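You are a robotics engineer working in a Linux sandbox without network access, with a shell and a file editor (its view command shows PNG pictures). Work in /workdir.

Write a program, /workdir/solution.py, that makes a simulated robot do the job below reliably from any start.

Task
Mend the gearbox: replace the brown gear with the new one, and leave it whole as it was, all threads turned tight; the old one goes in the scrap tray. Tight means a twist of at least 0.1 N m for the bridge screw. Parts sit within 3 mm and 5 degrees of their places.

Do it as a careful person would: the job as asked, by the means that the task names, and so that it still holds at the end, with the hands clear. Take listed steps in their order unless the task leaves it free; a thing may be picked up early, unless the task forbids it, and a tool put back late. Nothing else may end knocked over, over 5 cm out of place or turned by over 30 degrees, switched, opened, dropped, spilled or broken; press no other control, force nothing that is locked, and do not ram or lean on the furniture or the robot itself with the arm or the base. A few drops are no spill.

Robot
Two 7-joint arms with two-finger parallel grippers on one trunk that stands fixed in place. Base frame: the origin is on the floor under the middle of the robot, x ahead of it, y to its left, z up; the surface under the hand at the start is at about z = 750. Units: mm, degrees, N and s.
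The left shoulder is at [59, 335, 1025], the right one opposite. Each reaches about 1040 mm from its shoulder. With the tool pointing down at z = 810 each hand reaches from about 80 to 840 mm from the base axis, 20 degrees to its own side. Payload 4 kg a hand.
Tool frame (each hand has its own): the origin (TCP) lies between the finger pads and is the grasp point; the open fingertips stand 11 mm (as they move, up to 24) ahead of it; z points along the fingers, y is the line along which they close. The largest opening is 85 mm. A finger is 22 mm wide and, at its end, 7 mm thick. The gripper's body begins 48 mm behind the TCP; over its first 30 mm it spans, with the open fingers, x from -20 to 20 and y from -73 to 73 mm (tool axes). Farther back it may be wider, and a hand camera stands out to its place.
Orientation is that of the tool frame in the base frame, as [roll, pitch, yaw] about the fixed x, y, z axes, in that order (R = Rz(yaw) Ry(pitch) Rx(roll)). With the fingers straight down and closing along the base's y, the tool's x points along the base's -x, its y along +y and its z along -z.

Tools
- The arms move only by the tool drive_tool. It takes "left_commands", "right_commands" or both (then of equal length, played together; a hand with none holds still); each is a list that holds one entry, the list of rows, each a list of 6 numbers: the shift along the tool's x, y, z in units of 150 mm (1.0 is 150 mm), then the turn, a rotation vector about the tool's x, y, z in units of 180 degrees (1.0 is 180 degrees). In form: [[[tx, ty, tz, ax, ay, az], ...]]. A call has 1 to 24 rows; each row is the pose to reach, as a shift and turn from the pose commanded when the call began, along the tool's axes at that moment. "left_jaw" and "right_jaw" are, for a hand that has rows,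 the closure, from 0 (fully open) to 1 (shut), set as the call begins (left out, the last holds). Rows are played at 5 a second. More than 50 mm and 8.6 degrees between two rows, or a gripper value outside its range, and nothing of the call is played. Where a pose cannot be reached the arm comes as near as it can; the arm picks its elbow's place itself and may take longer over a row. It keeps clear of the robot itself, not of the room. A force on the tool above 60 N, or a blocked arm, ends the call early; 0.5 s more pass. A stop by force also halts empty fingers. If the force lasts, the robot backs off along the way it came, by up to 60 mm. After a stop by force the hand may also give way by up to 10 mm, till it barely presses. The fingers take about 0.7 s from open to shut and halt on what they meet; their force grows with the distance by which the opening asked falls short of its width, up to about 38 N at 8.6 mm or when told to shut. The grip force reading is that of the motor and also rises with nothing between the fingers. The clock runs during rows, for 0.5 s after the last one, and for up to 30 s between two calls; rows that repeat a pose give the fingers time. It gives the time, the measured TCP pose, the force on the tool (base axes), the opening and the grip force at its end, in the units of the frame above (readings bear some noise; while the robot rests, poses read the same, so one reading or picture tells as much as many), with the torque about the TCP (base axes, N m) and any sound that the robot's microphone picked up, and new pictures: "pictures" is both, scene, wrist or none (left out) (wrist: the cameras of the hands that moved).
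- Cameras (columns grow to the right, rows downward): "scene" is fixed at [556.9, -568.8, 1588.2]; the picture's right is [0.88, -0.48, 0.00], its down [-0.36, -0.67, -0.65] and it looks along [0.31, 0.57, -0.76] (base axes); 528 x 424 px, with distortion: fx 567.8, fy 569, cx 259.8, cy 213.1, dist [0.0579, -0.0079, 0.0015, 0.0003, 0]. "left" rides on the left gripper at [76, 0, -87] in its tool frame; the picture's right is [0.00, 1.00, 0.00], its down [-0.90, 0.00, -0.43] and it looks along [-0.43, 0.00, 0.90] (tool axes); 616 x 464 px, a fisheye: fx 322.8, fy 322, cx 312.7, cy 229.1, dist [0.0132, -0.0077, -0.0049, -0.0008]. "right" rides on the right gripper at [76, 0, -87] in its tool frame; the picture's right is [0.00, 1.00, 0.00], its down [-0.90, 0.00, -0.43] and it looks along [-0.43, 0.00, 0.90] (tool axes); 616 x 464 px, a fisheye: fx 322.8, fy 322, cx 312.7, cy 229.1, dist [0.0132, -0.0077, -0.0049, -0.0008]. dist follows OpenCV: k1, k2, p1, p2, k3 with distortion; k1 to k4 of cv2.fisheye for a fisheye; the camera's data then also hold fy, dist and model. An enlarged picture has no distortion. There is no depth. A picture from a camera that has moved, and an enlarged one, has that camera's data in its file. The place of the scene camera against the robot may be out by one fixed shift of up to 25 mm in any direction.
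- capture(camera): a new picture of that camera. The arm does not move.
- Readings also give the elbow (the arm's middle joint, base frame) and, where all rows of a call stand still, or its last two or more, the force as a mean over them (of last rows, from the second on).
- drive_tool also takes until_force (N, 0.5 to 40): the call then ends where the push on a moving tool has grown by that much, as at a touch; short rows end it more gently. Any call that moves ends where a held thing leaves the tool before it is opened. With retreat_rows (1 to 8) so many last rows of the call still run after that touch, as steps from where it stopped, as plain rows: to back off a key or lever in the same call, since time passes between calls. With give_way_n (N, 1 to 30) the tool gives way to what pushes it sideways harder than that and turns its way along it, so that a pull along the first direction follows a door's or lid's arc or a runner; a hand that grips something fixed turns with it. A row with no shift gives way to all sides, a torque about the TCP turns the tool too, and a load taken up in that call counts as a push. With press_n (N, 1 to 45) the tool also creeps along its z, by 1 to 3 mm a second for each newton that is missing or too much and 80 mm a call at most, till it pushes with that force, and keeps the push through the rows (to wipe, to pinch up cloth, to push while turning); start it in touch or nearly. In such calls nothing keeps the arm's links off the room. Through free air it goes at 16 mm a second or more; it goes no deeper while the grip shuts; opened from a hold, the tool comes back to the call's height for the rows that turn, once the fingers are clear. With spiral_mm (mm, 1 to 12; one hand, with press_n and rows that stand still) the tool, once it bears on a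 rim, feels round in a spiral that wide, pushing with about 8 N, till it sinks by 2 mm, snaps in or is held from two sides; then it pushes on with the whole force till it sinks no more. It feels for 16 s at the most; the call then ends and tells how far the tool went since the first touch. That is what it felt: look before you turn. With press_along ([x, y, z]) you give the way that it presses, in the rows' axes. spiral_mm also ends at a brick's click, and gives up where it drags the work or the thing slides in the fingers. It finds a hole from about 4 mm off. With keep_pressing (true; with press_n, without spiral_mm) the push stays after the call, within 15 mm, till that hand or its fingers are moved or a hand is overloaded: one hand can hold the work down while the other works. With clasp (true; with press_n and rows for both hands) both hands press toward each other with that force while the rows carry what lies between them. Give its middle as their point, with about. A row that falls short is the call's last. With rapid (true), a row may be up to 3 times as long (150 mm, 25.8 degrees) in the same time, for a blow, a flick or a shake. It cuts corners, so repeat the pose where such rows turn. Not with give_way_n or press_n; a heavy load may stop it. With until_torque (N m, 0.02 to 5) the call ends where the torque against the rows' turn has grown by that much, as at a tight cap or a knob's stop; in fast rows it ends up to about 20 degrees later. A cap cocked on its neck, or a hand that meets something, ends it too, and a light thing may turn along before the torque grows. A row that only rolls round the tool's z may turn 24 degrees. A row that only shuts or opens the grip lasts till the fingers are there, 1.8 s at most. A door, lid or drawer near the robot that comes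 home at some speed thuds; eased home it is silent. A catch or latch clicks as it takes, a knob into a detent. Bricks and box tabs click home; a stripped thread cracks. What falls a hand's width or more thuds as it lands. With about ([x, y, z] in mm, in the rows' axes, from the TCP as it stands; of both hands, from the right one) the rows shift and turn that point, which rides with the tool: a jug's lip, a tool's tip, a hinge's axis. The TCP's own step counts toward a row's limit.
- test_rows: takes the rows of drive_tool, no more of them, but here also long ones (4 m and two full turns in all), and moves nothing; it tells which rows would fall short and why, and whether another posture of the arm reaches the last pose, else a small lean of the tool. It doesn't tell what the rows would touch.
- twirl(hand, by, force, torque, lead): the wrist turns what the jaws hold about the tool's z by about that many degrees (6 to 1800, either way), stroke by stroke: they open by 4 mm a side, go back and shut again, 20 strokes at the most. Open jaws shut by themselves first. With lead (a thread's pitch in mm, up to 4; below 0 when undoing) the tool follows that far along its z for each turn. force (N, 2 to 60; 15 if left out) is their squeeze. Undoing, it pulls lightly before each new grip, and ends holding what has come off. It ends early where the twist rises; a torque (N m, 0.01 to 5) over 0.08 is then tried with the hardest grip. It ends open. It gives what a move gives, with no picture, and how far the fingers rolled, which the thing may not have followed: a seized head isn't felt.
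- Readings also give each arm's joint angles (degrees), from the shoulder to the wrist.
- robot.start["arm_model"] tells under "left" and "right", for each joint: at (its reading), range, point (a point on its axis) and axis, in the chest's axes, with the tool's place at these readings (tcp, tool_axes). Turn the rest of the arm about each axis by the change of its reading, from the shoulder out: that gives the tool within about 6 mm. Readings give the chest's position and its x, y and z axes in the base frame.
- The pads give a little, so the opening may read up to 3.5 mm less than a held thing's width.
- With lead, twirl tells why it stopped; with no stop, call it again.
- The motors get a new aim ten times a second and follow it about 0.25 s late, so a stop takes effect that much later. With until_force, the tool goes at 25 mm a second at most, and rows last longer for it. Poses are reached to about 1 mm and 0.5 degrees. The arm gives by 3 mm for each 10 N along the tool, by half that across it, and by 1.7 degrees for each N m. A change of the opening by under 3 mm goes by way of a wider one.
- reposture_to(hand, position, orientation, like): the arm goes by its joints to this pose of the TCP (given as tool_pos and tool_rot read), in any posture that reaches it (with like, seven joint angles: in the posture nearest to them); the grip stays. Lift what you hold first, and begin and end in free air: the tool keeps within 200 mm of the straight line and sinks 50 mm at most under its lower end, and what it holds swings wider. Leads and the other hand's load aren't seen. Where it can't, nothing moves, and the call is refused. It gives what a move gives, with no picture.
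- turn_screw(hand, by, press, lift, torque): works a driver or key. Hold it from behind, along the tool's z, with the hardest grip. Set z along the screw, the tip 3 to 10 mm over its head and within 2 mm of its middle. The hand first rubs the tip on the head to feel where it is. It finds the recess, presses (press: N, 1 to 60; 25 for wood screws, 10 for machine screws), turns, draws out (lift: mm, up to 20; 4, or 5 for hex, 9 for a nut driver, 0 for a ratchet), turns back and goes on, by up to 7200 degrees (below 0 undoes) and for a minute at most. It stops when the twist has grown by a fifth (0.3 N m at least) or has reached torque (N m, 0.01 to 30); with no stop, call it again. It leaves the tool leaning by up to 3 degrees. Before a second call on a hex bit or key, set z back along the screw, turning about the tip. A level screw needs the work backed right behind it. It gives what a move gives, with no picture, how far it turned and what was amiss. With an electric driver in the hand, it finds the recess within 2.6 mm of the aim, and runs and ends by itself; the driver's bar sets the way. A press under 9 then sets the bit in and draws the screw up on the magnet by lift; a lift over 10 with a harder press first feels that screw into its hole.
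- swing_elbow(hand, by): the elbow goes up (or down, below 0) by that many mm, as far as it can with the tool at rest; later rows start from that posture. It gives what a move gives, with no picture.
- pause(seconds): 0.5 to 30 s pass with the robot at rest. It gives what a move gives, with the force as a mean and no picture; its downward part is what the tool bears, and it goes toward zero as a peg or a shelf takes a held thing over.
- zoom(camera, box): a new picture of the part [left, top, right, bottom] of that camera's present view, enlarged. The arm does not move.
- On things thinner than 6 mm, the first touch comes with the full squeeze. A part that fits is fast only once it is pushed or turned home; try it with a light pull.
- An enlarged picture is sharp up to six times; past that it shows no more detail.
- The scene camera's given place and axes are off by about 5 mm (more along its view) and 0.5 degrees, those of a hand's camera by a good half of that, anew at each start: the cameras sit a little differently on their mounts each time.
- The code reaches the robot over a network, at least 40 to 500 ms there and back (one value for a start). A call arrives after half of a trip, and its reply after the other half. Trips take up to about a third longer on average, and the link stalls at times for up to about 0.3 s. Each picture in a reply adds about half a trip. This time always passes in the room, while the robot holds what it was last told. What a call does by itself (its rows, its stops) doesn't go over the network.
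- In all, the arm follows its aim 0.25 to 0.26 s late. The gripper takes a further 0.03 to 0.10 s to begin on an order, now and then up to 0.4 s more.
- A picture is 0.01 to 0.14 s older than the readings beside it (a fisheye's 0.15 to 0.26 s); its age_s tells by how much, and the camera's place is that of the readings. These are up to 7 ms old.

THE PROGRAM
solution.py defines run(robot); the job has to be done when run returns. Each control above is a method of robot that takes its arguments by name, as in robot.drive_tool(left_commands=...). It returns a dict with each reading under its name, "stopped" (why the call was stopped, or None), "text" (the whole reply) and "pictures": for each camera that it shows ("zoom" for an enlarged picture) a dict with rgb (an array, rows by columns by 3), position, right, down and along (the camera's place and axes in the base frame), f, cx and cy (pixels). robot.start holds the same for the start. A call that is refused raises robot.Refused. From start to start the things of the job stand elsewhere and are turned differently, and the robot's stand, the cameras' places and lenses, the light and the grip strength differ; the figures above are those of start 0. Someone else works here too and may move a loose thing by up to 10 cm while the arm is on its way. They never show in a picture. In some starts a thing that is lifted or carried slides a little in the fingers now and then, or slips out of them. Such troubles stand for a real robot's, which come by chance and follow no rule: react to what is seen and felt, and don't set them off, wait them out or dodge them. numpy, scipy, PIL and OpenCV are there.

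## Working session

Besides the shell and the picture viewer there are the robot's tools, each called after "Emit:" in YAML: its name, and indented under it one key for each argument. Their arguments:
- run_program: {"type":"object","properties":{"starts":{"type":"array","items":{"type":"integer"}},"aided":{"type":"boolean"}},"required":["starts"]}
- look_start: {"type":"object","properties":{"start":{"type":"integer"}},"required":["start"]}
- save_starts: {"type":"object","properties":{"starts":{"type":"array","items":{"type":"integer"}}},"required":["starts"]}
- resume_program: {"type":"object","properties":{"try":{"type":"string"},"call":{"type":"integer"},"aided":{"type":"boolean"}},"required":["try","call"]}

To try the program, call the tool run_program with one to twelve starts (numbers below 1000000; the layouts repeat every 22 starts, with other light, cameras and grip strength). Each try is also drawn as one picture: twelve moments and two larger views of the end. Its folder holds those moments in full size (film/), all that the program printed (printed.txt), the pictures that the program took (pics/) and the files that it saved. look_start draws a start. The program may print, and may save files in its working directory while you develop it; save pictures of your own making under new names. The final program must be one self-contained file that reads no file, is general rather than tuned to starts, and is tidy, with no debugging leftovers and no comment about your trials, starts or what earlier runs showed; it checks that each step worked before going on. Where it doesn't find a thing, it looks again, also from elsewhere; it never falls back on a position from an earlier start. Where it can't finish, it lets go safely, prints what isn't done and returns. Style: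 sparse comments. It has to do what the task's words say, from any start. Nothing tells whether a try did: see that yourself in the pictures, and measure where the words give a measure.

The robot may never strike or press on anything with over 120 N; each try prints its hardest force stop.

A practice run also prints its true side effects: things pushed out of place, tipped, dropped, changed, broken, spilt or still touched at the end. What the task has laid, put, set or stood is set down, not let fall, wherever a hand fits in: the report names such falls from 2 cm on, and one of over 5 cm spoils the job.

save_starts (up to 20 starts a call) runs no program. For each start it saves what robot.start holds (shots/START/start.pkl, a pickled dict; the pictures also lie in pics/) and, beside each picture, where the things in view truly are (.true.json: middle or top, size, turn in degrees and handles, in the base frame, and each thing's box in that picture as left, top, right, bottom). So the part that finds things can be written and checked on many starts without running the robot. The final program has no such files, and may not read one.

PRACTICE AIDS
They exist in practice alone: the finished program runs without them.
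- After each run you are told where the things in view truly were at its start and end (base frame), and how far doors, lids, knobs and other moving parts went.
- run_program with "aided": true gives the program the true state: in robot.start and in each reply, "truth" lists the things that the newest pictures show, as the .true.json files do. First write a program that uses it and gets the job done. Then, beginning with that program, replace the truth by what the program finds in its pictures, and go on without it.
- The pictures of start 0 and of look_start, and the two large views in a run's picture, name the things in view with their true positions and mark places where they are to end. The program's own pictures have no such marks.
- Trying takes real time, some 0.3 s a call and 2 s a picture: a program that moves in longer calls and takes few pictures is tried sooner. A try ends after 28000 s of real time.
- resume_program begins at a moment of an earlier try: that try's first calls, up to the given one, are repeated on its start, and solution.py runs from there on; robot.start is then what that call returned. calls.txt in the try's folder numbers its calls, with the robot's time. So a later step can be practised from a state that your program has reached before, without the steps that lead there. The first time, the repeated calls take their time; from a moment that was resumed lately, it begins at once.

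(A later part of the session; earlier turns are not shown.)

```bash
cd /workdir && ls && wc -l src/*.py x1.py devhook.py && cat src/a_geom.py src/b_arm.py
```

```text
build.sh
dev.py
devhook.py
exp.py
geo.py
lib0.py
lib1.py
mont.py
pics
runs
shots
solution.py
src
start0
t1.py
t2.py
t3.py
t4.py
t5.py
t6.py
t7.py
t8.py
tight.py
tools_ls.py
v
x1.py
   66 src/a_geom.py
  173 src/b_arm.py
  210 src/c_vision.py
  158 src/d_parts.py
  440 src/e_job.py
   75 x1.py
   86 devhook.py
 1208 total
import cv2
import numpy as np
from scipy.spatial.transform import Rotation

UP = np.array([0.0, 0.0, 1.0])
WRIST = 309.5  # from the TCP back to the wrist
REACH = 727.0  # from the shoulder to the wrist
CAMERA = np.array([76.4, 0.0, -86.7])  # a hand camera's nominal place in the tool frame
TABLE = 750.0
CLEAR = 910.0  # TCP height at which a held part passes over the gearbox


def turn(rotvec):
    return Rotation.from_rotvec(rotvec, degrees=True).as_matrix()


def rotvec(R):
    return Rotation.from_matrix(R).as_rotvec(degrees=True)


def unit(v):
    return np.asarray(v, float) / max(np.linalg.norm(v), 1e-9)


def wrap(angle, period=360.0):
    return (angle + period / 2) % period - period / 2


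def bearing(v):
    return float(np.degrees(np.arctan2(v[1], v[0])))


def swing(axis):
    """The shortest turn, as a rotation vector, that takes UP to axis."""
    across = np.cross(UP, axis)
    return unit(across) * np.degrees(np.arctan2(np.linalg.norm(across), axis[2]))


class Pose:
    def __init__(self, p=(0, 0, 0), R=np.eye(3)):
        self.p, self.R = np.array(p, float), np.array(R, float)

    @staticmethod
    def level(p, yaw):
        return Pose(p, turn(UP * yaw))

    def __matmul__(self, other):
        return Pose(self.at(other.p), self.R @ other.R)

    def at(self, points):
        return np.asarray(points, float) @ self.R.T + self.p

    def inv(self):
        return Pose(-self.R.T @ self.p, self.R.T)

    def moved(self, shift, by=(0, 0, 0)):
        """Shifted, and turned about its own origin, both in base axes."""
        return Pose(self.p + shift, turn(by) @ self.R)

    @property
    def tilt(self):
        return float(np.linalg.norm(swing(self.R[:, 2])))

    @property
    def yaw(self):
        return bearing(turn(-swing(self.R[:, 2])) @ self.R[:, 0])
class Mishap(Exception):
    """A step went wrong in a way that another try may mend."""


def attitude(heading, lean=0.0, towards=None):
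    """Fingers down, the camera on the side of heading, the fingertips leant that way (or towards another bearing)."""
    leaning = turn(UP * (heading if towards is None else towards)) @ [0, -lean, 0]
    return turn(leaning) @ turn(UP * heading) @ np.diag([1.0, -1.0, -1.0])


def heading_of(R):
    return bearing(turn(-swing(-R[:, 2])) @ R[:, 0])


class Arm:
    """One arm. Rows count from the commanded pose, which is not reported, so aim keeps track of it."""

    def __init__(self, robot, name):
        self.robot, self.name, self.side = robot, name, 1 if name == "left" else -1
        start = robot.start
        self.read(start)
        self.aim, self.doubt = self.tool, 0.1
        self.box = None  # the gearbox's pose by this arm's own readings
        self.load = self.held = None  # the part in the fingers, and its pose in the tool's frame
        self.lens = start["pictures"][name]
        self.mount = np.zeros(6)
        self.camera = Pose(CAMERA, self.tool.R.T @ View.pose_of(self.lens).R)
        self.offsets = []  # of the pictures' camera places against the tool's readings
        joints = np.array(start["arm_model"][name]["point"])
        self.shoulder = np.array(start["chest position"]) + [joints[0, 0], joints[0, 1], joints[1, 2]]

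    def read(self, reply):
        def value(key):
            return np.array(reply[f"{self.name}_{key}"], float)

        self.tool = Pose(value("tool_pos"), Rotation.from_euler("xyz", value("tool_rot"), degrees=True).as_matrix())
        self.force, self.torque = value("ft_force"), value("ft_torque")
        self.gap, self.wrist = float(value("finger_gap")), value("joint angles")[6]
        self.stopped = reply["stopped"]

    def stretch(self, pose):
        return float(np.linalg.norm(pose.at([0, 0, -WRIST]) - self.shoulder))

    def reaches(self, pose):
        return self.stretch(pose) < REACH

    def within_reach(self, pose):
        inward = unit((self.shoulder - pose.at([0, 0, -WRIST])) * [1, 1, 0])
        return pose.moved(1.1 * max(self.stretch(pose) - REACH, 0) * inward)

    def outward(self, point):
        return bearing(point - self.shoulder)

    def play(self, rows, gap=None, **options):
        """Rows of shift (mm) and turn (degrees) in the tool's axes; tells whether they were played to the end."""
        rows = np.array(rows, float)
        order = {f"{self.name}_commands": [(rows / [150, 150, 150, 180, 180, 180]).tolist()]}
        if gap is not None:
            order[f"{self.name}_jaw"] = float(np.clip(1 - gap / 85, 0, 1))
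        reply = self.robot.drive_tool(**order, **options)
        self.read(reply)
        short = bool(self.stopped) or "out of reach" in reply["text"]
        if short:
            path = np.vstack([np.zeros(6), rows])
            path = np.concatenate([np.linspace(a, b, 40) for a, b in zip(path, path[1:])])
            got = self.aim.inv() @ self.tool
            askew = (Rotation.from_rotvec(path[:, 3:], degrees=True).inv() * Rotation.from_matrix(got.R)).magnitude()
            rows = path[[np.argmin(((path[:, :3] - got.p) ** 2).sum(1) + (60 * askew) ** 2)]]
            self.doubt += 0.5
        self.aim = self.aim @ Pose(rows[-1, :3], turn(rows[-1, 3:]))
        off, askew = self.tool.p - self.aim.p, rotvec(self.tool.R @ self.aim.R.T)
        if "press_n" in options or np.linalg.norm(self.force) < 3 and max(np.linalg.norm(off) / 4, np.linalg.norm(askew) / 2) > 1:
            self.aim, self.doubt = self.tool, 0.5
        elif not short and np.linalg.norm(self.force) < 2.5 and np.linalg.norm(rows[-1, :3]) > 8:
            gain = self.doubt / (self.doubt + 0.5)
            self.aim, self.doubt = self.aim.moved(gain * off, gain * askew), (1 - gain) * self.doubt + 0.02
        if self.load is not None and gap is None and self.gap < self.load.width - 6:
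            part, self.load = self.load, None
            raise Mishap(f"the {part.name} slipped out of the fingers")
        if self.stopped and "until_force" not in options and "until_torque" not in options:
            raise Mishap(self.stopped)
        return not short

    def go(self, pose, gap=None, step=45.0, rest=0, **options):
        """Along a straight line, rolling the way that the wrist allows; rest is a number of still rows at the end."""
        first, last = (np.r_[p.p, swing(-p.R[:, 2])[:2], heading_of(p.R)] for p in (self.aim, pose))
        roll = wrap(last[5] - first[5])
        last[5] = first[5] + min((roll, roll - 360, roll + 360), key=lambda r: max(abs(self.wrist - self.side * r), 175))
        count = int(max(1, np.ceil(np.linalg.norm((last - first)[:3]) / step), np.ceil(np.linalg.norm((last - first)[3:]) / 7.5)))
        way = [Pose(w[:3], turn([w[3], w[4], 0]) @ attitude(w[5])) for w in np.linspace(first, last, count + 1)[1:]]
        way += way[-1:] * rest
        for i in range(0, len(way), 22):
            rows = [self.aim.inv() @ p for p in way[i:i + 22]]
            if not self.play([np.r_[r.p, rotvec(r.R)] for r in rows], gap, **options):
                return False
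        return True

    def shift(self, by, **options):
        return self.go(self.aim.moved(by), **options)

    def jaw(self, gap):
        self.play(np.zeros((1, 6)), gap)

    def roll(self, angle, sink=0.0, gap=None, per_row=24.0, rest=0, **options):
        """About the tool's z and along it, once the fingers have had time to take their new opening."""
        share = np.linspace(0, 1, int(np.ceil(abs(angle) / per_row)) + 1)[1:]
        share = np.r_[np.zeros(0 if gap is None else 3), share, np.ones(rest)]
        return self.play(np.outer(share, [0, 0, sink, 0, 0, angle]), gap, **options)

    def settle(self, pose):
        """Go there, and wait a little if the arm still stands beside it."""
        self.go(pose, rest=2)
        for _ in range(3):
            if np.linalg.norm((self.tool.p - pose.p)[:2]) > 0.7:
                self.go(pose, rest=1)

    def travel(self, pose, gap=None, rest=0):
        """Up, across above the work, and down."""
        if np.linalg.norm((pose.p - self.aim.p)[:2]) > 15 or np.linalg.norm(rotvec(pose.R @ self.aim.R.T)) > 10:
            if self.aim.p[2] < CLEAR - 3:
                self.go(self.within_reach(self.aim.moved(UP * (CLEAR - self.aim.p[2]))))
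            if pose.p[2] < CLEAR - 3:
                self.go(self.within_reach(pose.moved(UP * (CLEAR - pose.p[2]))), gap)
        return self.go(pose, gap, rest=rest)

    def close_on(self, part):
        self.play(np.zeros((3, 6)), 0)
        if abs(self.gap - part.width) > 2.5:
            self.jaw(part.width + 12)
            raise Mishap(f"the fingers missed the {part.name}")
        self.load = part

    def release(self):
        width, self.load = self.gap, None
        self.play(np.zeros((2, 6)), width + 9)

    def park(self):
        home = Pose((430, 330 * self.side, 1000), attitude(-25 * self.side, 10))
        if np.linalg.norm(home.p - self.aim.p) > 10:
            self.travel(home)

    def viewpoint(self, point, distance, heading=0.0, lean=25.0, towards=None):
        """The pose that shows a point just beyond the fingertips, leant further where the reach asks for it."""
        sight = self.camera.at(distance * unit([0, -0.12, 1]))
        away = turn(UP * self.outward(point)) @ [0, -1, 0]
        for more in range(0, 60, 3):
            R = turn(away * more) @ attitude(heading, lean, towards)
            pose = Pose(point - R @ sight, R)
            if self.reaches(pose):
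                break
        return pose

    def view(self, picture):
        told = View.pose_of(picture)
        self.offsets.append(told.p - self.tool.at(CAMERA))
        told = told.moved(-np.median(self.offsets, axis=0))
        return View(picture, told, self.mount, told @ self.camera.inv(), self.gap)

    def capture(self):
        return self.view(self.robot.capture(camera=self.name)["pictures"][self.name])

    def zoom(self, point, half):
        """An enlarged picture of what lies within half (mm) of a point."""
        wide = View(self.lens, self.tool @ self.camera, self.mount)
        height, width = wide.rgb.shape[:2]
        size = np.clip(self.lens["f"] * np.arctan(half / np.linalg.norm(point - wide.told.p)), 20, height / 2 - 1)
        u = np.clip(wide.project(point), size, [width - size, height - size])
        box = [int(v) for v in np.r_[u - size, u + size]]
        return self.view(self.robot.zoom(camera=self.name, box=box)["pictures"]["zoom"])

    def look(self, point, half, distance, *stance):
        self.travel(self.viewpoint(point, distance, *stance), 85 if self.load is None else None, rest=2)
        return self.zoom(point, half)
```

```bash
cd /workdir && cat src/e_job.py
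```

```text
STROKE = 312.0
SCREW_HEAD, SCREW_OPENING = 10.6, 16.0
TIGHT = 0.16  # N m, with a margin over what is asked
COARSE, FINE = (6, 5, 4, 3, 2, 1.5, 1, 0.7, 0.5, 0.4), (2.5, 1.8, 1.2, 0.8, 0.6, 0.5, 0.4)


class Job:
    def __init__(self, robot):
        self.left, self.right = Arm(robot, "left"), Arm(robot, "right")
        self.arm = self.right
        self.box = None
        self.places = {}  # where parts were last seen or put
        self.mounted = [OLD, BLUE]

    def steps(self):
        return [("find the gearbox", self.find_gearbox),
                ("undo the first screw", lambda: self.undo(SCREWS[1])),
                ("undo the second screw", lambda: self.undo(SCREWS[0])),
                ("lay the bridge aside", self.remove_bridge),
                ("lay the blue gear aside", self.remove_blue),
                ("put the brown gear in the scrap tray", self.scrap_old),
                ("fit the new gear", lambda: self.install(NEW, self.right)),
                ("fit the blue gear", lambda: self.install(BLUE, self.left)),
                ("put the bridge back", self.replace_bridge),
                ("tighten the first screw", lambda: self.tighten(SCREWS[0])),
                ("tighten the second screw", lambda: self.tighten(SCREWS[1]))]

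    # Seeing

    def use(self, arm):
        (self.left if arm is self.right else self.right).park()
        self.arm = arm
        if arm.box is None:
            self.survey(arm)
        return arm

    def find_gearbox(self):
        self.left.park()
        for x, y in ((620, -40), (620, -220), (560, 120), (480, -80), (760, -80)):
            self.right.travel(self.right.viewpoint(np.array([x, y, 850.0]), 280), 85, rest=1)
            view = self.right.capture()
            for pose, wide, long in red_oblongs(view, Pose((x, y, TABLE + 99)), 330):
                if 15 < wide < 42 and 135 < long < 190:
                    ends = [blueness(view.plan(pose @ Pose((0, s * OUTPUT_AXLE, -19)), 24, 2)[1]) > 0.4 for s in (1, -1)]
                    self.box = pose.moved(0, UP * 180 * (ends[1].sum() > ends[0].sum()))
                    self.use(self.right)
                    return
        raise Mishap("no red bridge in sight")

    def survey(self, arm):
        """Three views of the whole gearbox give its pose and the error of this hand's camera mount."""
        middle, out = self.box.p, arm.outward(self.box.p)
        lean = np.linalg.norm(swing(-arm.viewpoint(middle, 195, out, 0).R[:, 2]))
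        views = [arm.look(middle, 110, 195, out + aside, lean + more, out)
                 for aside, more in ((-70 * arm.side, 0), (0, 30), (70 * arm.side, 0))]
        arm.mount[:] = 0
        pose = fit(views, BRIDGE, self.box, (15, 15, 3, 0, 0, 5), (14, 11, 8, 6, 4, 3))[0]
        pose, share, mount = fit(views, GEARBOX, pose, (10, 10, 10, 0, 0, 5), COARSE, (2, 2, 4, 0.15, 0.15, 0.03))
        if share < 0.55:
            raise Mishap("the gearbox is not seen clearly")
        arm.mount[:], arm.box, self.box = mount, pose, pose

    def track(self, view, shape, others=()):
        """The gearbox has a little play in its nest, so it is measured anew before each fine move."""
        arm = self.arm
        others = list(others) + [(gear, arm.box @ gear.seat) for gear in self.mounted]
        pose, share, _ = fit([view], shape, arm.box, (1.5, 1.5, 0.1, 0, 0, 0.5), (4, 3) + FINE, others=others)
        if share < 0.45:
            raise Mishap("the gearbox is not seen clearly")
        arm.box = pose

    def inspect(self, shape):
        arm = self.arm
        view = arm.look(arm.box.at(UP * -10), 100, 190, arm.box.yaw, 20)
        self.track(view, shape)
        return view

    def seated(self, view, gear):
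        """The gear's pose if it sits home on its axle."""
        seat = self.arm.box @ gear.seat
        above = [(BLUE, self.arm.box @ BLUE.seat)] if gear is not BLUE and BLUE in self.mounted else []
        pose, share = locate_gear([view], gear, seat, 2, others=above)
        return pose if share > 0.45 and np.linalg.norm(pose.p - seat.p) < 3 and pose.tilt < 4 else None

    def find_gear(self, gear):
        arm = self.arm
        if gear in self.mounted:
            pose = self.seated(self.inspect(FRAME), gear)
            if pose is not None:
                return pose
            self.mounted.remove(gear)
        stations = [self.box.at([x, y * arm.side, BOARD_TOP]) for x, y in ((50, 190), (100, 0), (20, 330), (-90, 100), (50, -190))]
        for station in ([self.places[gear].p] if gear in self.places else []) + stations:
            view = arm.look(station, 170, 280, self.box.yaw, 25)
            for place in gear_candidates(view, Pose(np.r_[station[:2], TABLE + 14]), 190, gear):
                pose, share = locate_gear([arm.zoom(place, 60)], gear, Pose(place - UP * gear.face), 12, 21, (3, 3, 5, 4, 4, 4))
                if share > 0.55:
                    self.places[gear] = pose
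                    return pose
        raise Mishap(f"the {gear.name} is not in sight")

    def board_view(self):
        """A view of the board's free half, beside the motor's end of the gearbox."""
        plane = self.arm.box @ Pose((-30, 180, BOARD_TOP))
        return self.arm.look(plane.p, 160, 290, self.box.yaw, 25), plane

    def free_spot(self, radius):
        view, plane = self.board_view()
        points, bare, seen = bare_board(view, plane, 150)
        room = cv2.distanceTransform(np.pad(bare & seen, 1).astype(np.uint8), cv2.DIST_L2, 5)[1:-1, 1:-1]
        if room.max() < radius + 2:
            raise Mishap("no free place on the board")
        best = np.minimum(room, radius + 12) - 0.01 * np.linalg.norm(points - plane.p, axis=2)
        return points[np.unravel_index(best.argmax(), best.shape)]

    # Screws

    def screw_pose(self, y, height):
        """Fingertips round a screw at a height above the bridge, as upright as the reach allows."""
        arm = self.arm
        head = arm.box.at([0, y, height])
        for lean in np.arange(0, 12, 0.5):
            R = attitude(heading_of(arm.aim.R), lean, arm.outward(head))
            pose = Pose(head - R[:, 2] * tip_reach(SCREW_HEAD), R)
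            if arm.reaches(pose):
                break
        return pose

    def touch(self, y, gap, expected):
        """How far above the bridge, as it is seen, the fingertips meet something."""
        arm = self.arm
        arm.go(self.screw_pose(y, expected + 14), gap)
        if arm.go(self.screw_pose(y, expected + 4), step=2.5, until_force=4):
            arm.go(self.screw_pose(y, expected - 5), step=0.8, until_force=3)
        return arm.tool.p[2] - self.screw_pose(y, 0).p[2]

    def take_screw(self, y):
        """Bring the nearer hand's open fingers round a screw; gives the height at which they touch the bridge."""
        head = self.box.at([0, y, 0])
        arm = self.use(min((self.left, self.right), key=lambda a: np.linalg.norm(head - a.shoulder)))
        arm.travel(arm.within_reach(Pose(head + UP * 65, attitude(-25 * arm.side))), 85, rest=2)
        self.track(arm.zoom(arm.box.at([0, y / 3, 0]), 110), GEARBOX)
        floor = self.touch(y, SCREW_OPENING, 0)
        if abs(floor) > 3:
            raise Mishap("the fingers did not come down beside the screw")
        arm.go(self.screw_pose(y, floor + 1.5))
        return floor

    def wind_back(self, way, y, height):
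        """Open, and roll to where a stroke begins; way is 1 for tightening, -1 for undoing."""
        arm = self.arm
        sink = arm.aim.p[2] - self.screw_pose(y, height).p[2]
        arm.roll(-way * STROKE / 2 - arm.side * arm.wrist, sink, SCREW_OPENING)

    def leave_screw(self, y):
        self.arm.jaw(SCREW_OPENING)
        self.arm.go(self.screw_pose(y, 20))
        self.arm.roll(-self.arm.side * self.arm.wrist + 1e-3)

    def on_head(self):
        return abs(self.arm.gap - SCREW_HEAD) < 2

    def undo(self, y):
        """Turn a screw until it lifts freely, and leave it standing in the bridge."""
        floor, arm = self.take_screw(y), self.arm
        for stroke in range(14):
            self.wind_back(-1, y, floor + min(0.2 + 0.3 * stroke, 1.0))
            arm.roll(-STROKE, -0.3 * min(stroke, 3), 0, until_torque=1)
            if stroke >= 6 and self.on_head() and self.lifts_freely():
                return self.leave_screw(y)
        raise Mishap("the screw does not come free")

    def lifts_freely(self):
        arm, start = self.arm, self.arm.aim
        free = all(arm.go(start.moved(UP * rise), rest=4) and arm.force[2] > -1.5 for rise in (2, 3.5))
        arm.go(start.moved(UP * -0.5))
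        return free

    def head_height(self, y, floor):
        self.leave_screw(y)
        height = self.touch(y, 0, floor + 4) - floor
        self.arm.go(self.screw_pose(y, 20))
        return height

    def tighten(self, y):
        floor, arm = self.take_screw(y), self.arm
        for stroke in range(16):
            self.wind_back(1, y, floor + np.clip(2.7 - 0.4 * stroke, 0.5, 1.5))
            arm.jaw(0)
            if not arm.roll(STROKE, 0.9 if stroke < 5 else 0.3, until_torque=0.07) and stroke >= 5:
                if self.head_height(y, floor) < 4.7:
                    break
                arm.go(self.screw_pose(y, 14), SCREW_OPENING)
                arm.go(self.screw_pose(y, floor + 1), step=3)
        else:
            raise Mishap("the screw does not draw home")
        arm.go(self.screw_pose(y, 14), SCREW_OPENING)
        for torque in (0.08, 0.1, 0.12, 0.14, 0.14, 0.16):
            arm.go(self.screw_pose(y, floor + 0.3), SCREW_OPENING, step=3, rest=2)
            arm.jaw(0)
            arm.roll(36, per_row=1.5, until_torque=torque)
            arm.roll(-20, 0, SCREW_OPENING)
        self.leave_screw(y)

    # Carrying

    def clearance(self, tool, gap, spare):
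        """How near the hand comes to the gearbox, the part spare apart."""
        box = self.arm.box
        points = (box.inv() @ tool).at(hand_points(gap))
        plate = (np.c_[abs(points[:, :2]), points[:, 2]] - [38, 88, PLATE_TOP]).max(1).min()
        return min([plate, FRAME.distance(points)] + [g.distance(points - g.seat.p) for g in self.mounted if g is not spare])

    def easiest(self, options, tool_of, part):
        """The option whose tool pose is within reach, clear of the gearbox, and nearest to pointing outward."""
        arm = self.arm

        def cost(option):
            tool = tool_of(option)
            askew = abs(wrap(heading_of(tool.R) - arm.outward(tool.p)))
            return (max(arm.stretch(tool.moved(UP * 35)) - REACH + 5, 0) + (askew / 45) ** 2 + np.degrees(np.arccos(-tool.R[2, 2])) / 12
                    + 0.6 * max(7 - self.clearance(tool, part.width + 9, part), 0))

        return min(options, key=cost)

    def pick_gear(self, gear, pose, bound_for):
        """Take a gear by its pinion or hub; gives its pose in the tool's frame."""
        arm, on_axle = self.arm, gear in self.mounted
        out = attitude(arm.outward(bound_for)) @ attitude(0).T
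        leans = [a for a in range(12, 40, 3) if arm.reaches(Pose(bound_for + UP * 50, out) @ gear.grip(0, a - 3))] or [39]
        grips = [gear.grip(h, a) for h in range(15, 360, 30 if gear.pinion else 15) for a in leans
                 if abs(wrap(pose.yaw + h - arm.outward(pose.p))) < 100]
        grip = self.easiest(grips, lambda g: pose @ g, gear)
        if not on_axle:
            arm.travel((pose @ grip).moved(UP * 60), 85, rest=2)
            again, share = locate_gear([arm.zoom(pose.at(UP * 12), 55)], gear, pose, 8, 7)
            if share < 0.5 or np.linalg.norm(again.p - pose.p) > 8:
                raise Mishap(f"the {gear.name} has moved")
            pose = again @ Pose.level((0, 0, 0), round((again.inv() @ pose).yaw / self.symmetry(gear)) * self.symmetry(gear))
        arm.travel(pose @ Pose(UP * 30) @ grip, gear.width + 9)
        arm.go(pose @ grip, step=2.5, until_force=5)
        if np.linalg.norm(arm.tool.p - (pose @ grip).p) > 3.5:
            raise Mishap(f"the fingers met something above the {gear.name}")
        arm.close_on(gear)
        held = arm.held = arm.tool.inv() @ pose
        if on_axle:
            if not arm.shift(UP * (AXLE_TOP - gear.seat.p[2] + 6), step=4, until_force=15):
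                raise Mishap(f"the {gear.name} sticks on its axle")
            self.mounted.remove(gear)
        else:
            uphill = unit(UP - pose.R[:, 2] * pose.R[2, 2]) * 6 * (pose.tilt > 4)
            arm.shift(uphill + UP * 1.5, step=3)
            arm.shift(UP * 25, step=8)
        return held

    @staticmethod
    def symmetry(gear):
        return 90.0 if gear.pinion else 360.0 / gear.teeth

    def set_down(self, part, place, held):
        """Lower a part until it is borne, and let go; tells how far above its place that was."""
        arm = self.arm
        tool = place @ held.inv()
        arm.travel(tool.moved(UP * 25))
        if arm.go(tool.moved(UP * 5), step=4, until_force=5):
            arm.go(tool.moved(UP * -8), step=1.0, until_force=3)
        self.places[part] = arm.tool @ held
        arm.release()
        arm.shift(UP * 35)
        return self.places[part].p[2] - place.p[2]

    def lay_gear(self, gear, point, held):
        place = self.easiest([Pose.level(point, yaw) for yaw in range(0, 360, 10)], lambda p: p @ held.inv(), gear)
        self.set_down(gear, place, held)

    def thread_on(self, tool, above, twists=()):
        """Lower a part from above its axle to the tool's seated pose; tells whether it got there."""
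        arm = self.arm
        arm.settle(tool.moved(UP * (above + 3)))
        if not arm.go(tool.moved(UP * (above - 7 if above > 10 else -2)), step=1.0, until_force=7) and arm.tool.p[2] - tool.p[2] > above - 3:
            return False
        for twist in (tool,) + tuple(twists):
            left = arm.tool.p[2] - tool.p[2]
            if twist is not tool:
                arm.go(twist.moved(UP * (left + 1)))
            if above > 10:
                arm.go(twist.moved(UP * -3), step=1.4, until_force=7)
            if arm.tool.p[2] - tool.p[2] < 2:
                return True
        return False

    # Gears

    def remove_blue(self):
        self.use(self.left)
        spot = self.free_spot(BLUE.radius)
        self.lay_gear(BLUE, spot, self.pick_gear(BLUE, self.find_gear(BLUE), spot))

    def find_tray(self):
        arm = self.arm
        stations = [self.box.at([x, y, BOARD_TOP]) for x, y in ((30, 250), (30, 380), (120, 250), (-60, 250))]
        for station in stations:
            view = arm.look(station - self.box.R[:, 0] * 70 * (arm.load is not None), 200, 290, self.box.yaw, 25)
            for pose, wide, long in red_oblongs(view, Pose(station + UP * 25), 200):
                if 88 < wide and long < 125:
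                    return pose.moved(UP * -21)
        raise Mishap("the scrap tray is not in sight")

    def scrap_old(self):
        arm = self.use(self.left)
        held = self.pick_gear(OLD, self.find_gear(OLD), self.box.at([0, 330, BOARD_TOP]))
        tray = self.find_tray()
        self.lay_gear(OLD, tray.p, held)
        pose, share = locate_gear([arm.zoom(tray.p, 70)], OLD, self.places[OLD], 10)
        if share < 0.35 or np.linalg.norm(pose.p - tray.p) > 20:
            raise Mishap("the brown gear does not lie in the tray")

    def meshing_yaw(self, gear):
        """The turn, in the gearbox's frame, at which a gear's teeth fall between those of the pinion that drives it."""
        arm, view = self.arm, self.inspect(FRAME)
        if gear is NEW:
            score, pinion = best_ring(view, arm.box @ Pose((0, MOTOR_SHAFT, -29)), 2, 12, np.array([1.0, 0.0, -1.0]))
            pinion = pinion if score > 0.3 else None
        else:
            pinion = self.seated(view, NEW)
        if pinion is None:
            raise Mishap("the driving pinion is not seen")
        return 90 - wrap(pinion.yaw - arm.box.yaw + 90, 30) * 12 / gear.teeth + 180 / gear.teeth

    def install(self, gear, arm):
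        self.use(arm)
        mesh, pitch = self.meshing_yaw(gear), 360 / gear.teeth
        held = self.pick_gear(gear, self.find_gear(gear), arm.box.at(gear.seat.p))
        above = AXLE_TOP - gear.seat.p[2]

        def tool(yaw):
            return arm.box @ Pose.level(gear.seat.p, yaw) @ held.inv()

        yaw = self.easiest(mesh + pitch * np.arange(gear.teeth), tool, gear)
        for _ in range(5):
            arm.travel(tool(yaw).moved(UP * (above + 10)), rest=2)
            view = arm.zoom(arm.box.at(gear.seat.p + UP * 25), 95)
            pose, share = locate_gear([view], gear, view.tool @ held, 8, 14)
            if share < 0.45:
                raise Mishap(f"the {gear.name} is not seen between the fingers")
            self.track(view, FRAME, [(gear, pose)])
            yaw += pitch * round((held.inv() @ view.tool.inv() @ pose).yaw / pitch)
            held = view.tool.inv() @ pose
            if self.thread_on(tool(yaw), above, [tool(yaw + a) for a in (3, -3, 6)]):
                break
            arm.shift(UP * (tool(yaw).p[2] + above + 10 - arm.aim.p[2]), step=6)
        else:
            raise Mishap(f"the {gear.name} does not go onto its axle")
        arm.release()
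        arm.shift(UP * 35)
        self.mounted.append(gear)
        if self.seated(self.inspect(FRAME), gear) is None:
            raise Mishap(f"the {gear.name} does not sit home")

    # The bridge

    def pick_bridge(self, pose, bound_for):
        arm = self.arm
        for lean in range(18, 46, 3):
            R = attitude(-90, lean)
            grip = Pose([0, -15, 11 * np.sin(np.radians(lean)) - 11.3] - R[:, 2] * tip_reach(BRIDGE.width), R)
            if all(arm.reaches((p @ grip).moved(UP * 30)) for p in (pose, bound_for)):
                break
        arm.travel((pose @ grip).moved(UP * 45), 60, rest=2)
        pose, share, _ = fit([arm.zoom(pose.at([0, -15, 0]), 90)], BRIDGE, pose, (3, 3, 0.3, 0, 0, 2), COARSE)
        if share < 0.5:
            raise Mishap("the bridge has moved")
        arm.go((pose @ grip).moved(UP * 22), BRIDGE.width + 10)
        arm.go(pose @ grip, step=2.0, until_force=4)
        if np.linalg.norm(arm.tool.p - (pose @ grip).p) > 3.5:
            raise Mishap("the fingers met something above the bridge")
        arm.close_on(BRIDGE)
        held = arm.held = arm.tool.inv() @ pose
        if not arm.shift(UP * 20, step=1.5, until_force=10):
            arm.go(pose @ held.inv(), step=1.5, until_force=10)
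            arm.release()
            raise Mishap("the bridge is held down")
        return held

    def remove_bridge(self):
        arm = self.use(self.left)
        view, plane = self.board_view()
        rests = find_rests(view, plane.moved(UP * 8), 150)
        if rests is None:
            raise Mishap("the bridge's rests are not in sight")
        place = Pose(rests + UP * 6, arm.box.R)
        self.set_down(BRIDGE, place, self.pick_bridge(arm.box, place))

    def replace_bridge(self):
        arm = self.use(self.left)
        held = self.pick_bridge(self.places[BRIDGE], arm.box)
        for _ in range(5):
            arm.travel((arm.box @ held.inv()).moved(UP * 19), rest=2)
            view = arm.zoom(arm.box.at([0, -20, 0]), 95)
            pose, share, _ = fit([view], BRIDGE, view.tool @ held, (3, 3, 2, 2, 0.05, 1), COARSE)
            if share < 0.5:
                raise Mishap("the bridge is not seen between the fingers")
            self.track(view, FRAME, [(BRIDGE, pose)])
            held = view.tool.inv() @ pose
            if self.thread_on(arm.box @ held.inv(), 8):
                break
            arm.shift(UP * 14, step=4)
        else:
            raise Mishap("the bridge does not go onto the axles")
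        arm.release()
        arm.shift(UP * 35)
        self.inspect(GEARBOX)

    def recover(self):
        """Get clear of the work with empty fingers."""
        arm = self.arm
        if arm.load is None:
            arm.jaw(min(arm.gap + 6, 85))
        arm.go(arm.within_reach(arm.aim.moved(UP * max(CLEAR - arm.aim.p[2], 1))), step=8, until_force=20)
        if arm.load is BRIDGE:
            self.set_down(BRIDGE, self.places[BRIDGE], arm.held)
        elif arm.load is not None:
            self.lay_gear(arm.load, self.free_spot(arm.load.radius), arm.held)


def run(robot):
    job = Job(robot)
    steps = job.steps()
    for i, (name, step) in enumerate(steps):
        for _ in range(3):
            try:
                step()
                break
            except Mishap as trouble:
                print(f"Could not {name}: {trouble}")
                job.recover()
        else:
            print("Not done: " + "; ".join(name for name, _ in steps[i:]))
            break
    job.arm.park()
```

```bash
cd /workdir && cat x1.py devhook.py build.sh dev.py
```

```text
def _exp(job):
    job.find_gearbox(); box = job.box
    heads = [box.at([0, y, 4]) for y in SCREWS]
    arm = job.use(min((job.left, job.right), key=lambda a: max(np.linalg.norm(h - a.shoulder) for h in heads)))
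    other = job.left if arm is job.right else job.right
    other.travel(Pose((250, 560 * other.side, 1000), attitude(20 * other.side)))
    box = arm.box; r = arm.robot
    def say(tag, rep): note(tag, [l[:300] for l in rep['text'].split('\n') if not l.startswith(_STD)], rep.get(arm.name + '_joint angles'))
    scene = View(r.start['pictures']['scene'], View.pose_of(r.start['pictures']['scene']), np.zeros(6))
    def shot(point, half):
        u = scene.project(point); size = scene.data['f'] * half / np.linalg.norm(point - scene.told.p)
        rep = r.zoom(camera='scene', box=[int(v) for v in np.r_[u - size, u + size]])
        _LOG.append(0); _pk.dump(dict(pic=rep['pictures']['zoom'], tool=(arm.tool.p, arm.tool.R), box=(box.p, box.R), truth=rep.get('truth')), open(f'scene{len(_LOG):03d}.pkl', 'wb'))
        note('SCENE', len(_LOG), [(t['centre'], t['yaw'], t['tilt']) for t in rep.get('truth') or [] if 'screw' in t['name']])
    shot(box.at([0, 0, -20]), 130)
    lying = Pose(box.at([-74.3, -142, -76.7]), box.R @ turn([3.3, 0, 0]))
    class DRIVER: name, width = 'driver', 32.5
    R = lying.R @ attitude(90)
    grip = Pose(lying.at([0, 0, -11]) - R[:, 2] * tip_reach(32.5), R)
    arm.travel(grip.moved(UP * 40), 45); arm.go(grip, step=3, until_force=5)
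    arm.play(np.zeros((3, 6)), 0); arm.load = DRIVER
    held = arm.tool.inv() @ lying
    arm.shift(UP * 30, step=8)
    stand = box.at([-90, 0, 0])
    def tool(tip, beta):
        Rd = turn(UP * (beta + 90)) @ turn([90, 0, 0])
        return Pose(tip + UP * 148, Rd) @ held.inv()
    out = arm.outward(stand)
    arm.travel(Pose(np.r_[stand[:2] - [40, 0], 1060], attitude(out)))
    q = np.array(r.last[arm.name + '_joint angles']); note('q', q, 'target z axis', tool(stand, out).R[:, 2], tool(stand, out).R[:, 0])
    def repose(p, like):
        rep = r.reposture_to(hand=arm.name, position=p.p.tolist(), orientation=Rotation.from_matrix(p.R).as_euler('xyz', degrees=True).tolist(), like=list(map(float, like)))
        arm.read(rep); arm.aim = p; say('REPOSE', rep); note(rep['time_s'], arm.tool.p - p.p, arm.gap)
    repose(tool(stand + UP * 70, out), np.r_[q[:4], 0, -60, 0])
    def follow(poses, **o):
        for i in range(0, len(poses), 24):
            rows = [arm.aim.inv() @ p for p in poses[i:i + 24]]
            if not arm.play([np.r_[x.p, rotvec(x.R)] for x in rows], **o): return False
        return True
    def glide(t0, b0, t1, b1, rest=2):
        n = int(max(np.linalg.norm(t1 - t0) / 30, abs(b1 - b0) / 6)) + 1
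        follow([tool(t0 + (t1 - t0) * k, b0 + (b1 - b0) * k) for k in np.r_[np.linspace(0, 1, n + 1)[1:], np.ones(rest)]])
    tip, beta = stand + UP * 70, out
    for b in (out - 60, out):
        glide(tip, beta, stand + UP * 25, b); tip, beta = stand + UP * 25, b
        shot(tip + UP * 90, 115)
    for head in heads:
        out = arm.outward(head)
        glide(tip, beta, head + UP * 20, out - 20); tip, beta = head + UP * 20, out - 20
        glide(tip, beta, head + UP * 5, beta); tip = head + UP * 5
        shot(head + UP * 5, 45)
        b = max(b for b in range(0, 90, 2) if arm.reaches(tool(head, out + b))); note('psi', b)
        glide(tip, beta, tip, out + b); beta = out + b
        follow([tool(head + UP * h, beta) for h in np.arange(4, -8, -0.8)], until_force=4)
        z = arm.tool.p[2] - tool(head, beta).p[2]; note('touch', z)
        press = (arm.aim.R.T @ -UP).tolist()
        arm.play(np.zeros((4, 6)), press_n=10, press_along=press)
        for k in range(6):
            z = arm.aim.p[2] - tool(head, beta).p[2]
            ok = follow([tool(head + UP * z, beta - a) for a in np.arange(3, 25, 3)], press_n=10, press_along=press, until_torque=0.22)
            beta = bearing(arm.tool.R[:, 2]); note('z', arm.tool.p[2] - tool(head, beta).p[2], 'psi', beta - out)
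            if not ok: break
        follow([tool(head + UP * h, beta) for h in (0, 4, 10, 20)]); tip = head + UP * 20
        glide(tip, beta, tip, out - 20); beta = out - 20
        shot(head + UP * 10, 45)
    out = arm.outward(stand)
    for b in (out - 60, out):
        glide(tip, beta, stand + UP * 25, b); tip, beta = stand + UP * 25, b
        shot(tip + UP * 90, 115)
    glide(tip, beta, stand + UP * 70, out)
    repose(Pose(np.r_[stand[:2] - [40, 0], 1060], attitude(out)), q)
    job.set_down(DRIVER, lying, held)
    arm.park()
Job.steps = lambda job: [('exp', lambda: _exp(job))]
Job.recover = lambda job: 1 / 0


import pickle as _pk, time as _tm
np.set_printoptions(precision=2, suppress=True, linewidth=220)
_STD = ('time_s', 'left_', 'right_', 'chest', 'right joints allow', 'left joints allow')
_LOG = []
_OUT = open('log.txt', 'w')
def note(*a): print(*a, file=_OUT, flush=True)
class Spy:
    def __init__(s, robot):
        s.r = robot; s.start = robot.start; s.Refused = robot.Refused; s.n = 0; s.last = robot.start; s.truth = {}
        s.keep(robot.start)
    def keep(s, r):
        for t in r.get('truth') or []: s.truth[t['name']] = t
    def __getattr__(s, k):
        def call(**a):
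            r = getattr(s.r, k)(**a); s.n += 1; s.keep(r)
            if 'time_s' in r: s.last = r
            s.fresh = r
            return r
        return call
_play, _view = Arm.play, Arm.view
def play(s, rows, gap=None, **k):
    ok = _play(s, rows, gap, **k); r = s.robot.last
    ex = [l[:160] for l in r['text'].split('\n') if not l.startswith(_STD)]
    note(f" #{s.robot.n} {r['time_s']:.1f} {s.name[0]} n{len(rows)}", s.tool.p.round(1), 'e', s.tool.p - s.aim.p, rotvec(s.tool.R @ s.aim.R.T).round(1), 'F', s.force, 'T', s.torque,
          'gap', s.gap, r[s.name + '_grip_force'], 'q', np.round(r[s.name + '_joint angles'][4:]).astype(int), k or '', ex or '')
    return ok
def view(s, picture):
    v = _view(s, picture)
    if picture is not s.lens:
        note(f" #{s.robot.n} picture {len(_LOG)} {s.name}")
        v.index = len(_LOG)
        _LOG.append(dict(pic=picture, p=s.tool.p, R=s.tool.R, hand=s.name, gap=s.gap, truth=s.robot.fresh.get('truth'), tag='', mount=s.mount.copy(), told=(v.told.p, v.told.R), tool=(v.tool.p, v.tool.R)))
        _pk.dump(_LOG[-1], open(f'pic{v.index:03d}.pkl', 'wb'))
    return v
Arm.play, Arm.view = play, view
def show(p): return f"{p.p} yaw {p.yaw:.2f} tilt {swing(p.R[:,2])[:2]}"
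def _trace(name, fmt):
    f = globals()[name]
    def g(*a, **k):
        r = f(*a, **k); note('   ', name, fmt(a, r)); return r
    globals()[name] = g
_fit = fit
def fit(views, shape, pose, *a, **k):
    r = _fit(views, shape, pose, *a, **k)
    for n in ('BRIDGE', 'FRAME', 'GEARBOX'):
        if shape is globals()[n]: note('    fit', n, show(r[0]), 'moved', r[0].p - pose.p, round(r[1], 2), '' if r[2] is None else r[2], 'in tool', (views[0].tool.inv() @ r[0]).p)
    return r
_trace('locate_gear', lambda a, r: f"{a[1].name} {show(r[0])} {r[1]:.2f} in tool {(a[0][0].tool.inv() @ r[0]).p}")
_trace('gear_candidates', lambda a, r: r)
_trace('find_rests', lambda a, r: r)
_NAMES = {'NEW': NEW, 'OLD': OLD, 'BLUE': BLUE, 'BRIDGE': BRIDGE}
def _state(job):
    n = {v: k for k, v in _NAMES.items()}; P = lambda p: None if p is None else (p.p.tolist(), p.R.tolist())
    return dict(box=P(job.box), places={n[k]: P(v) for k, v in job.places.items()}, mounted=[n[g] for g in job.mounted], arm=job.arm.name,
                arms={a.name: (P(a.box), a.mount.tolist(), P(a.aim), {k: np.asarray(v).tolist() for k, v in a.lens.items() if k != 'rgb'}, P(a.camera), a.shoulder.tolist(), np.array(a.offsets).tolist()) for a in (job.left, job.right)})
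_steps = Job.steps
RESUME = None
def steps(job):
    out = []
    for i, (name, f) in enumerate(_steps(job)):
        def g(i=i, name=name, f=f):
            r = job.left.robot
            note(f'STEP {i} {name} after call {r.n}'); open(f'state{i}.txt', 'w').write(repr((i, r.n, _state(job))))
            t = r.last['time_s']; f(); print(f"{i}: {r.last['time_s'] - t:.0f}s", end='; ')
        out.append((name, g))
    if RESUME:
        i, n, s = RESUME; P = lambda p: None if p is None else Pose(*p)
        job.box = P(s['box']); job.places = {_NAMES[k]: P(v) for k, v in s['places'].items()}; job.mounted = [_NAMES[k] for k in s['mounted']]; job.arm = getattr(job, s['arm'])
        for a in (job.left, job.right):
            b, m, aim, lens, cam, sh, offs = s['arms'][a.name]; a.box = P(b); a.mount[:] = m; a.aim = P(aim); a.camera = P(cam); a.shoulder = np.array(sh); a.offsets = list(np.array(offs))
        job.left.robot.n = n; out = out[i:]
    return out
Job.steps = steps
_run = run
def run(robot):
    spy = Spy(robot)
    if RESUME:
        spy.start = dict(robot.start); arms = RESUME[2]['arms']
        spy.start['pictures'] = {k: dict(v[3], rgb=np.zeros((464, 616, 3), np.uint8)) for k, v in arms.items()}
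        spy.start['arm_model'] = {k: {'point': np.zeros((7, 3))} for k in arms}
    try:
        _run(spy)
    except Exception as e:
        import traceback; note(traceback.format_exc()); print('ERR', repr(e))
#!/bin/bash
# build.sh [extra files]: the sources, then the extras
cd /workdir
python - "$@" <<'P'
import sys,glob
s='\n\n'.join(open(f).read() for f in sorted(glob.glob('src/*.py')))
for f in sys.argv[1:]: s+='\n\n'+open(f).read()
open('solution.py','w').write(s)
P
python -c "import ast;ast.parse(open('/workdir/solution.py').read())"
import pickle,glob,os
for f in sorted(glob.glob('/workdir/src/[a-d]*.py')): exec(open(f).read())
np.set_printoptions(precision=2,suppress=True,linewidth=200)
def load(run,mounts=None):
    L=pickle.load(open(glob.glob(f'/workdir/runs/{run:03d}_*/log.pkl')[0],'rb'))
    mounts=mounts or {'left':np.zeros(6),'right':np.zeros(6)}
    V=[]
    for l in L:
        v=View(l['pic'],mounts[l['hand']],Pose(l['p'],l['R']),l['gap']); v.tag=l.get('tag'); v.truth=l.get('truth'); V.append(v)
    return V
def draw(v,shape,pose,k=2,edges=True):
    im=cv2.resize(v.rgb[:,:,::-1].astype(np.uint8),None,fx=k,fy=k,interpolation=cv2.INTER_CUBIC)
    e=find_edges(v,shape,pose,0.5)
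    for u,w in zip(v.project(pose.at(e[0])),e[3]): cv2.circle(im,tuple(np.round(((u+.5)*k-.5)*8).astype(int)),8,(0,255,0) if w>0.3 else (255,0,255),-1,cv2.LINE_AA,3)
    return im
def grid(ims,out,cols=3):
    h=max(i.shape[0] for i in ims); w=max(i.shape[1] for i in ims)
    ims=[np.pad(i,((0,h-i.shape[0]),(0,w-i.shape[1]),(0,0))) for i in ims]
    while len(ims)%cols: ims.append(ims[0]*0)
    cv2.imwrite('/workdir/v/'+out+'.png',np.vstack([np.hstack(ims[i:i+cols]) for i in range(0,len(ims),cols)]))
def show(p): return f"{p.p} yaw {p.yaw:.2f} tilt {p.tilt:.2f} {swing(p.R[:,2])[:2]}"

def pics(name,own=False):
    mounts={'left':np.zeros(6),'right':np.zeros(6)}; V=[]
    for f in sorted(glob.glob(glob.glob(f'/workdir/runs/{name}')[0]+'/pic[0-9]*.pkl')):
        l=pickle.load(open(f,'rb')); v=View(l['pic'],Pose(*l['told']) if 'told' in l else Pose(Pose(l['p'],l['R']).at(CAMERA),View.pose_of(l['pic']).R),l['mount'] if own else mounts[l['hand']],Pose(*l.get('tool',(l['p'],l['R']))),l['gap']); v.hand=l['hand']
        v.truth={t['name']:t for t in l['truth'] or []}; V.append(v)
    return V
def bgr(v): return v.rgb[:,:,::-1].astype(np.uint8)
```

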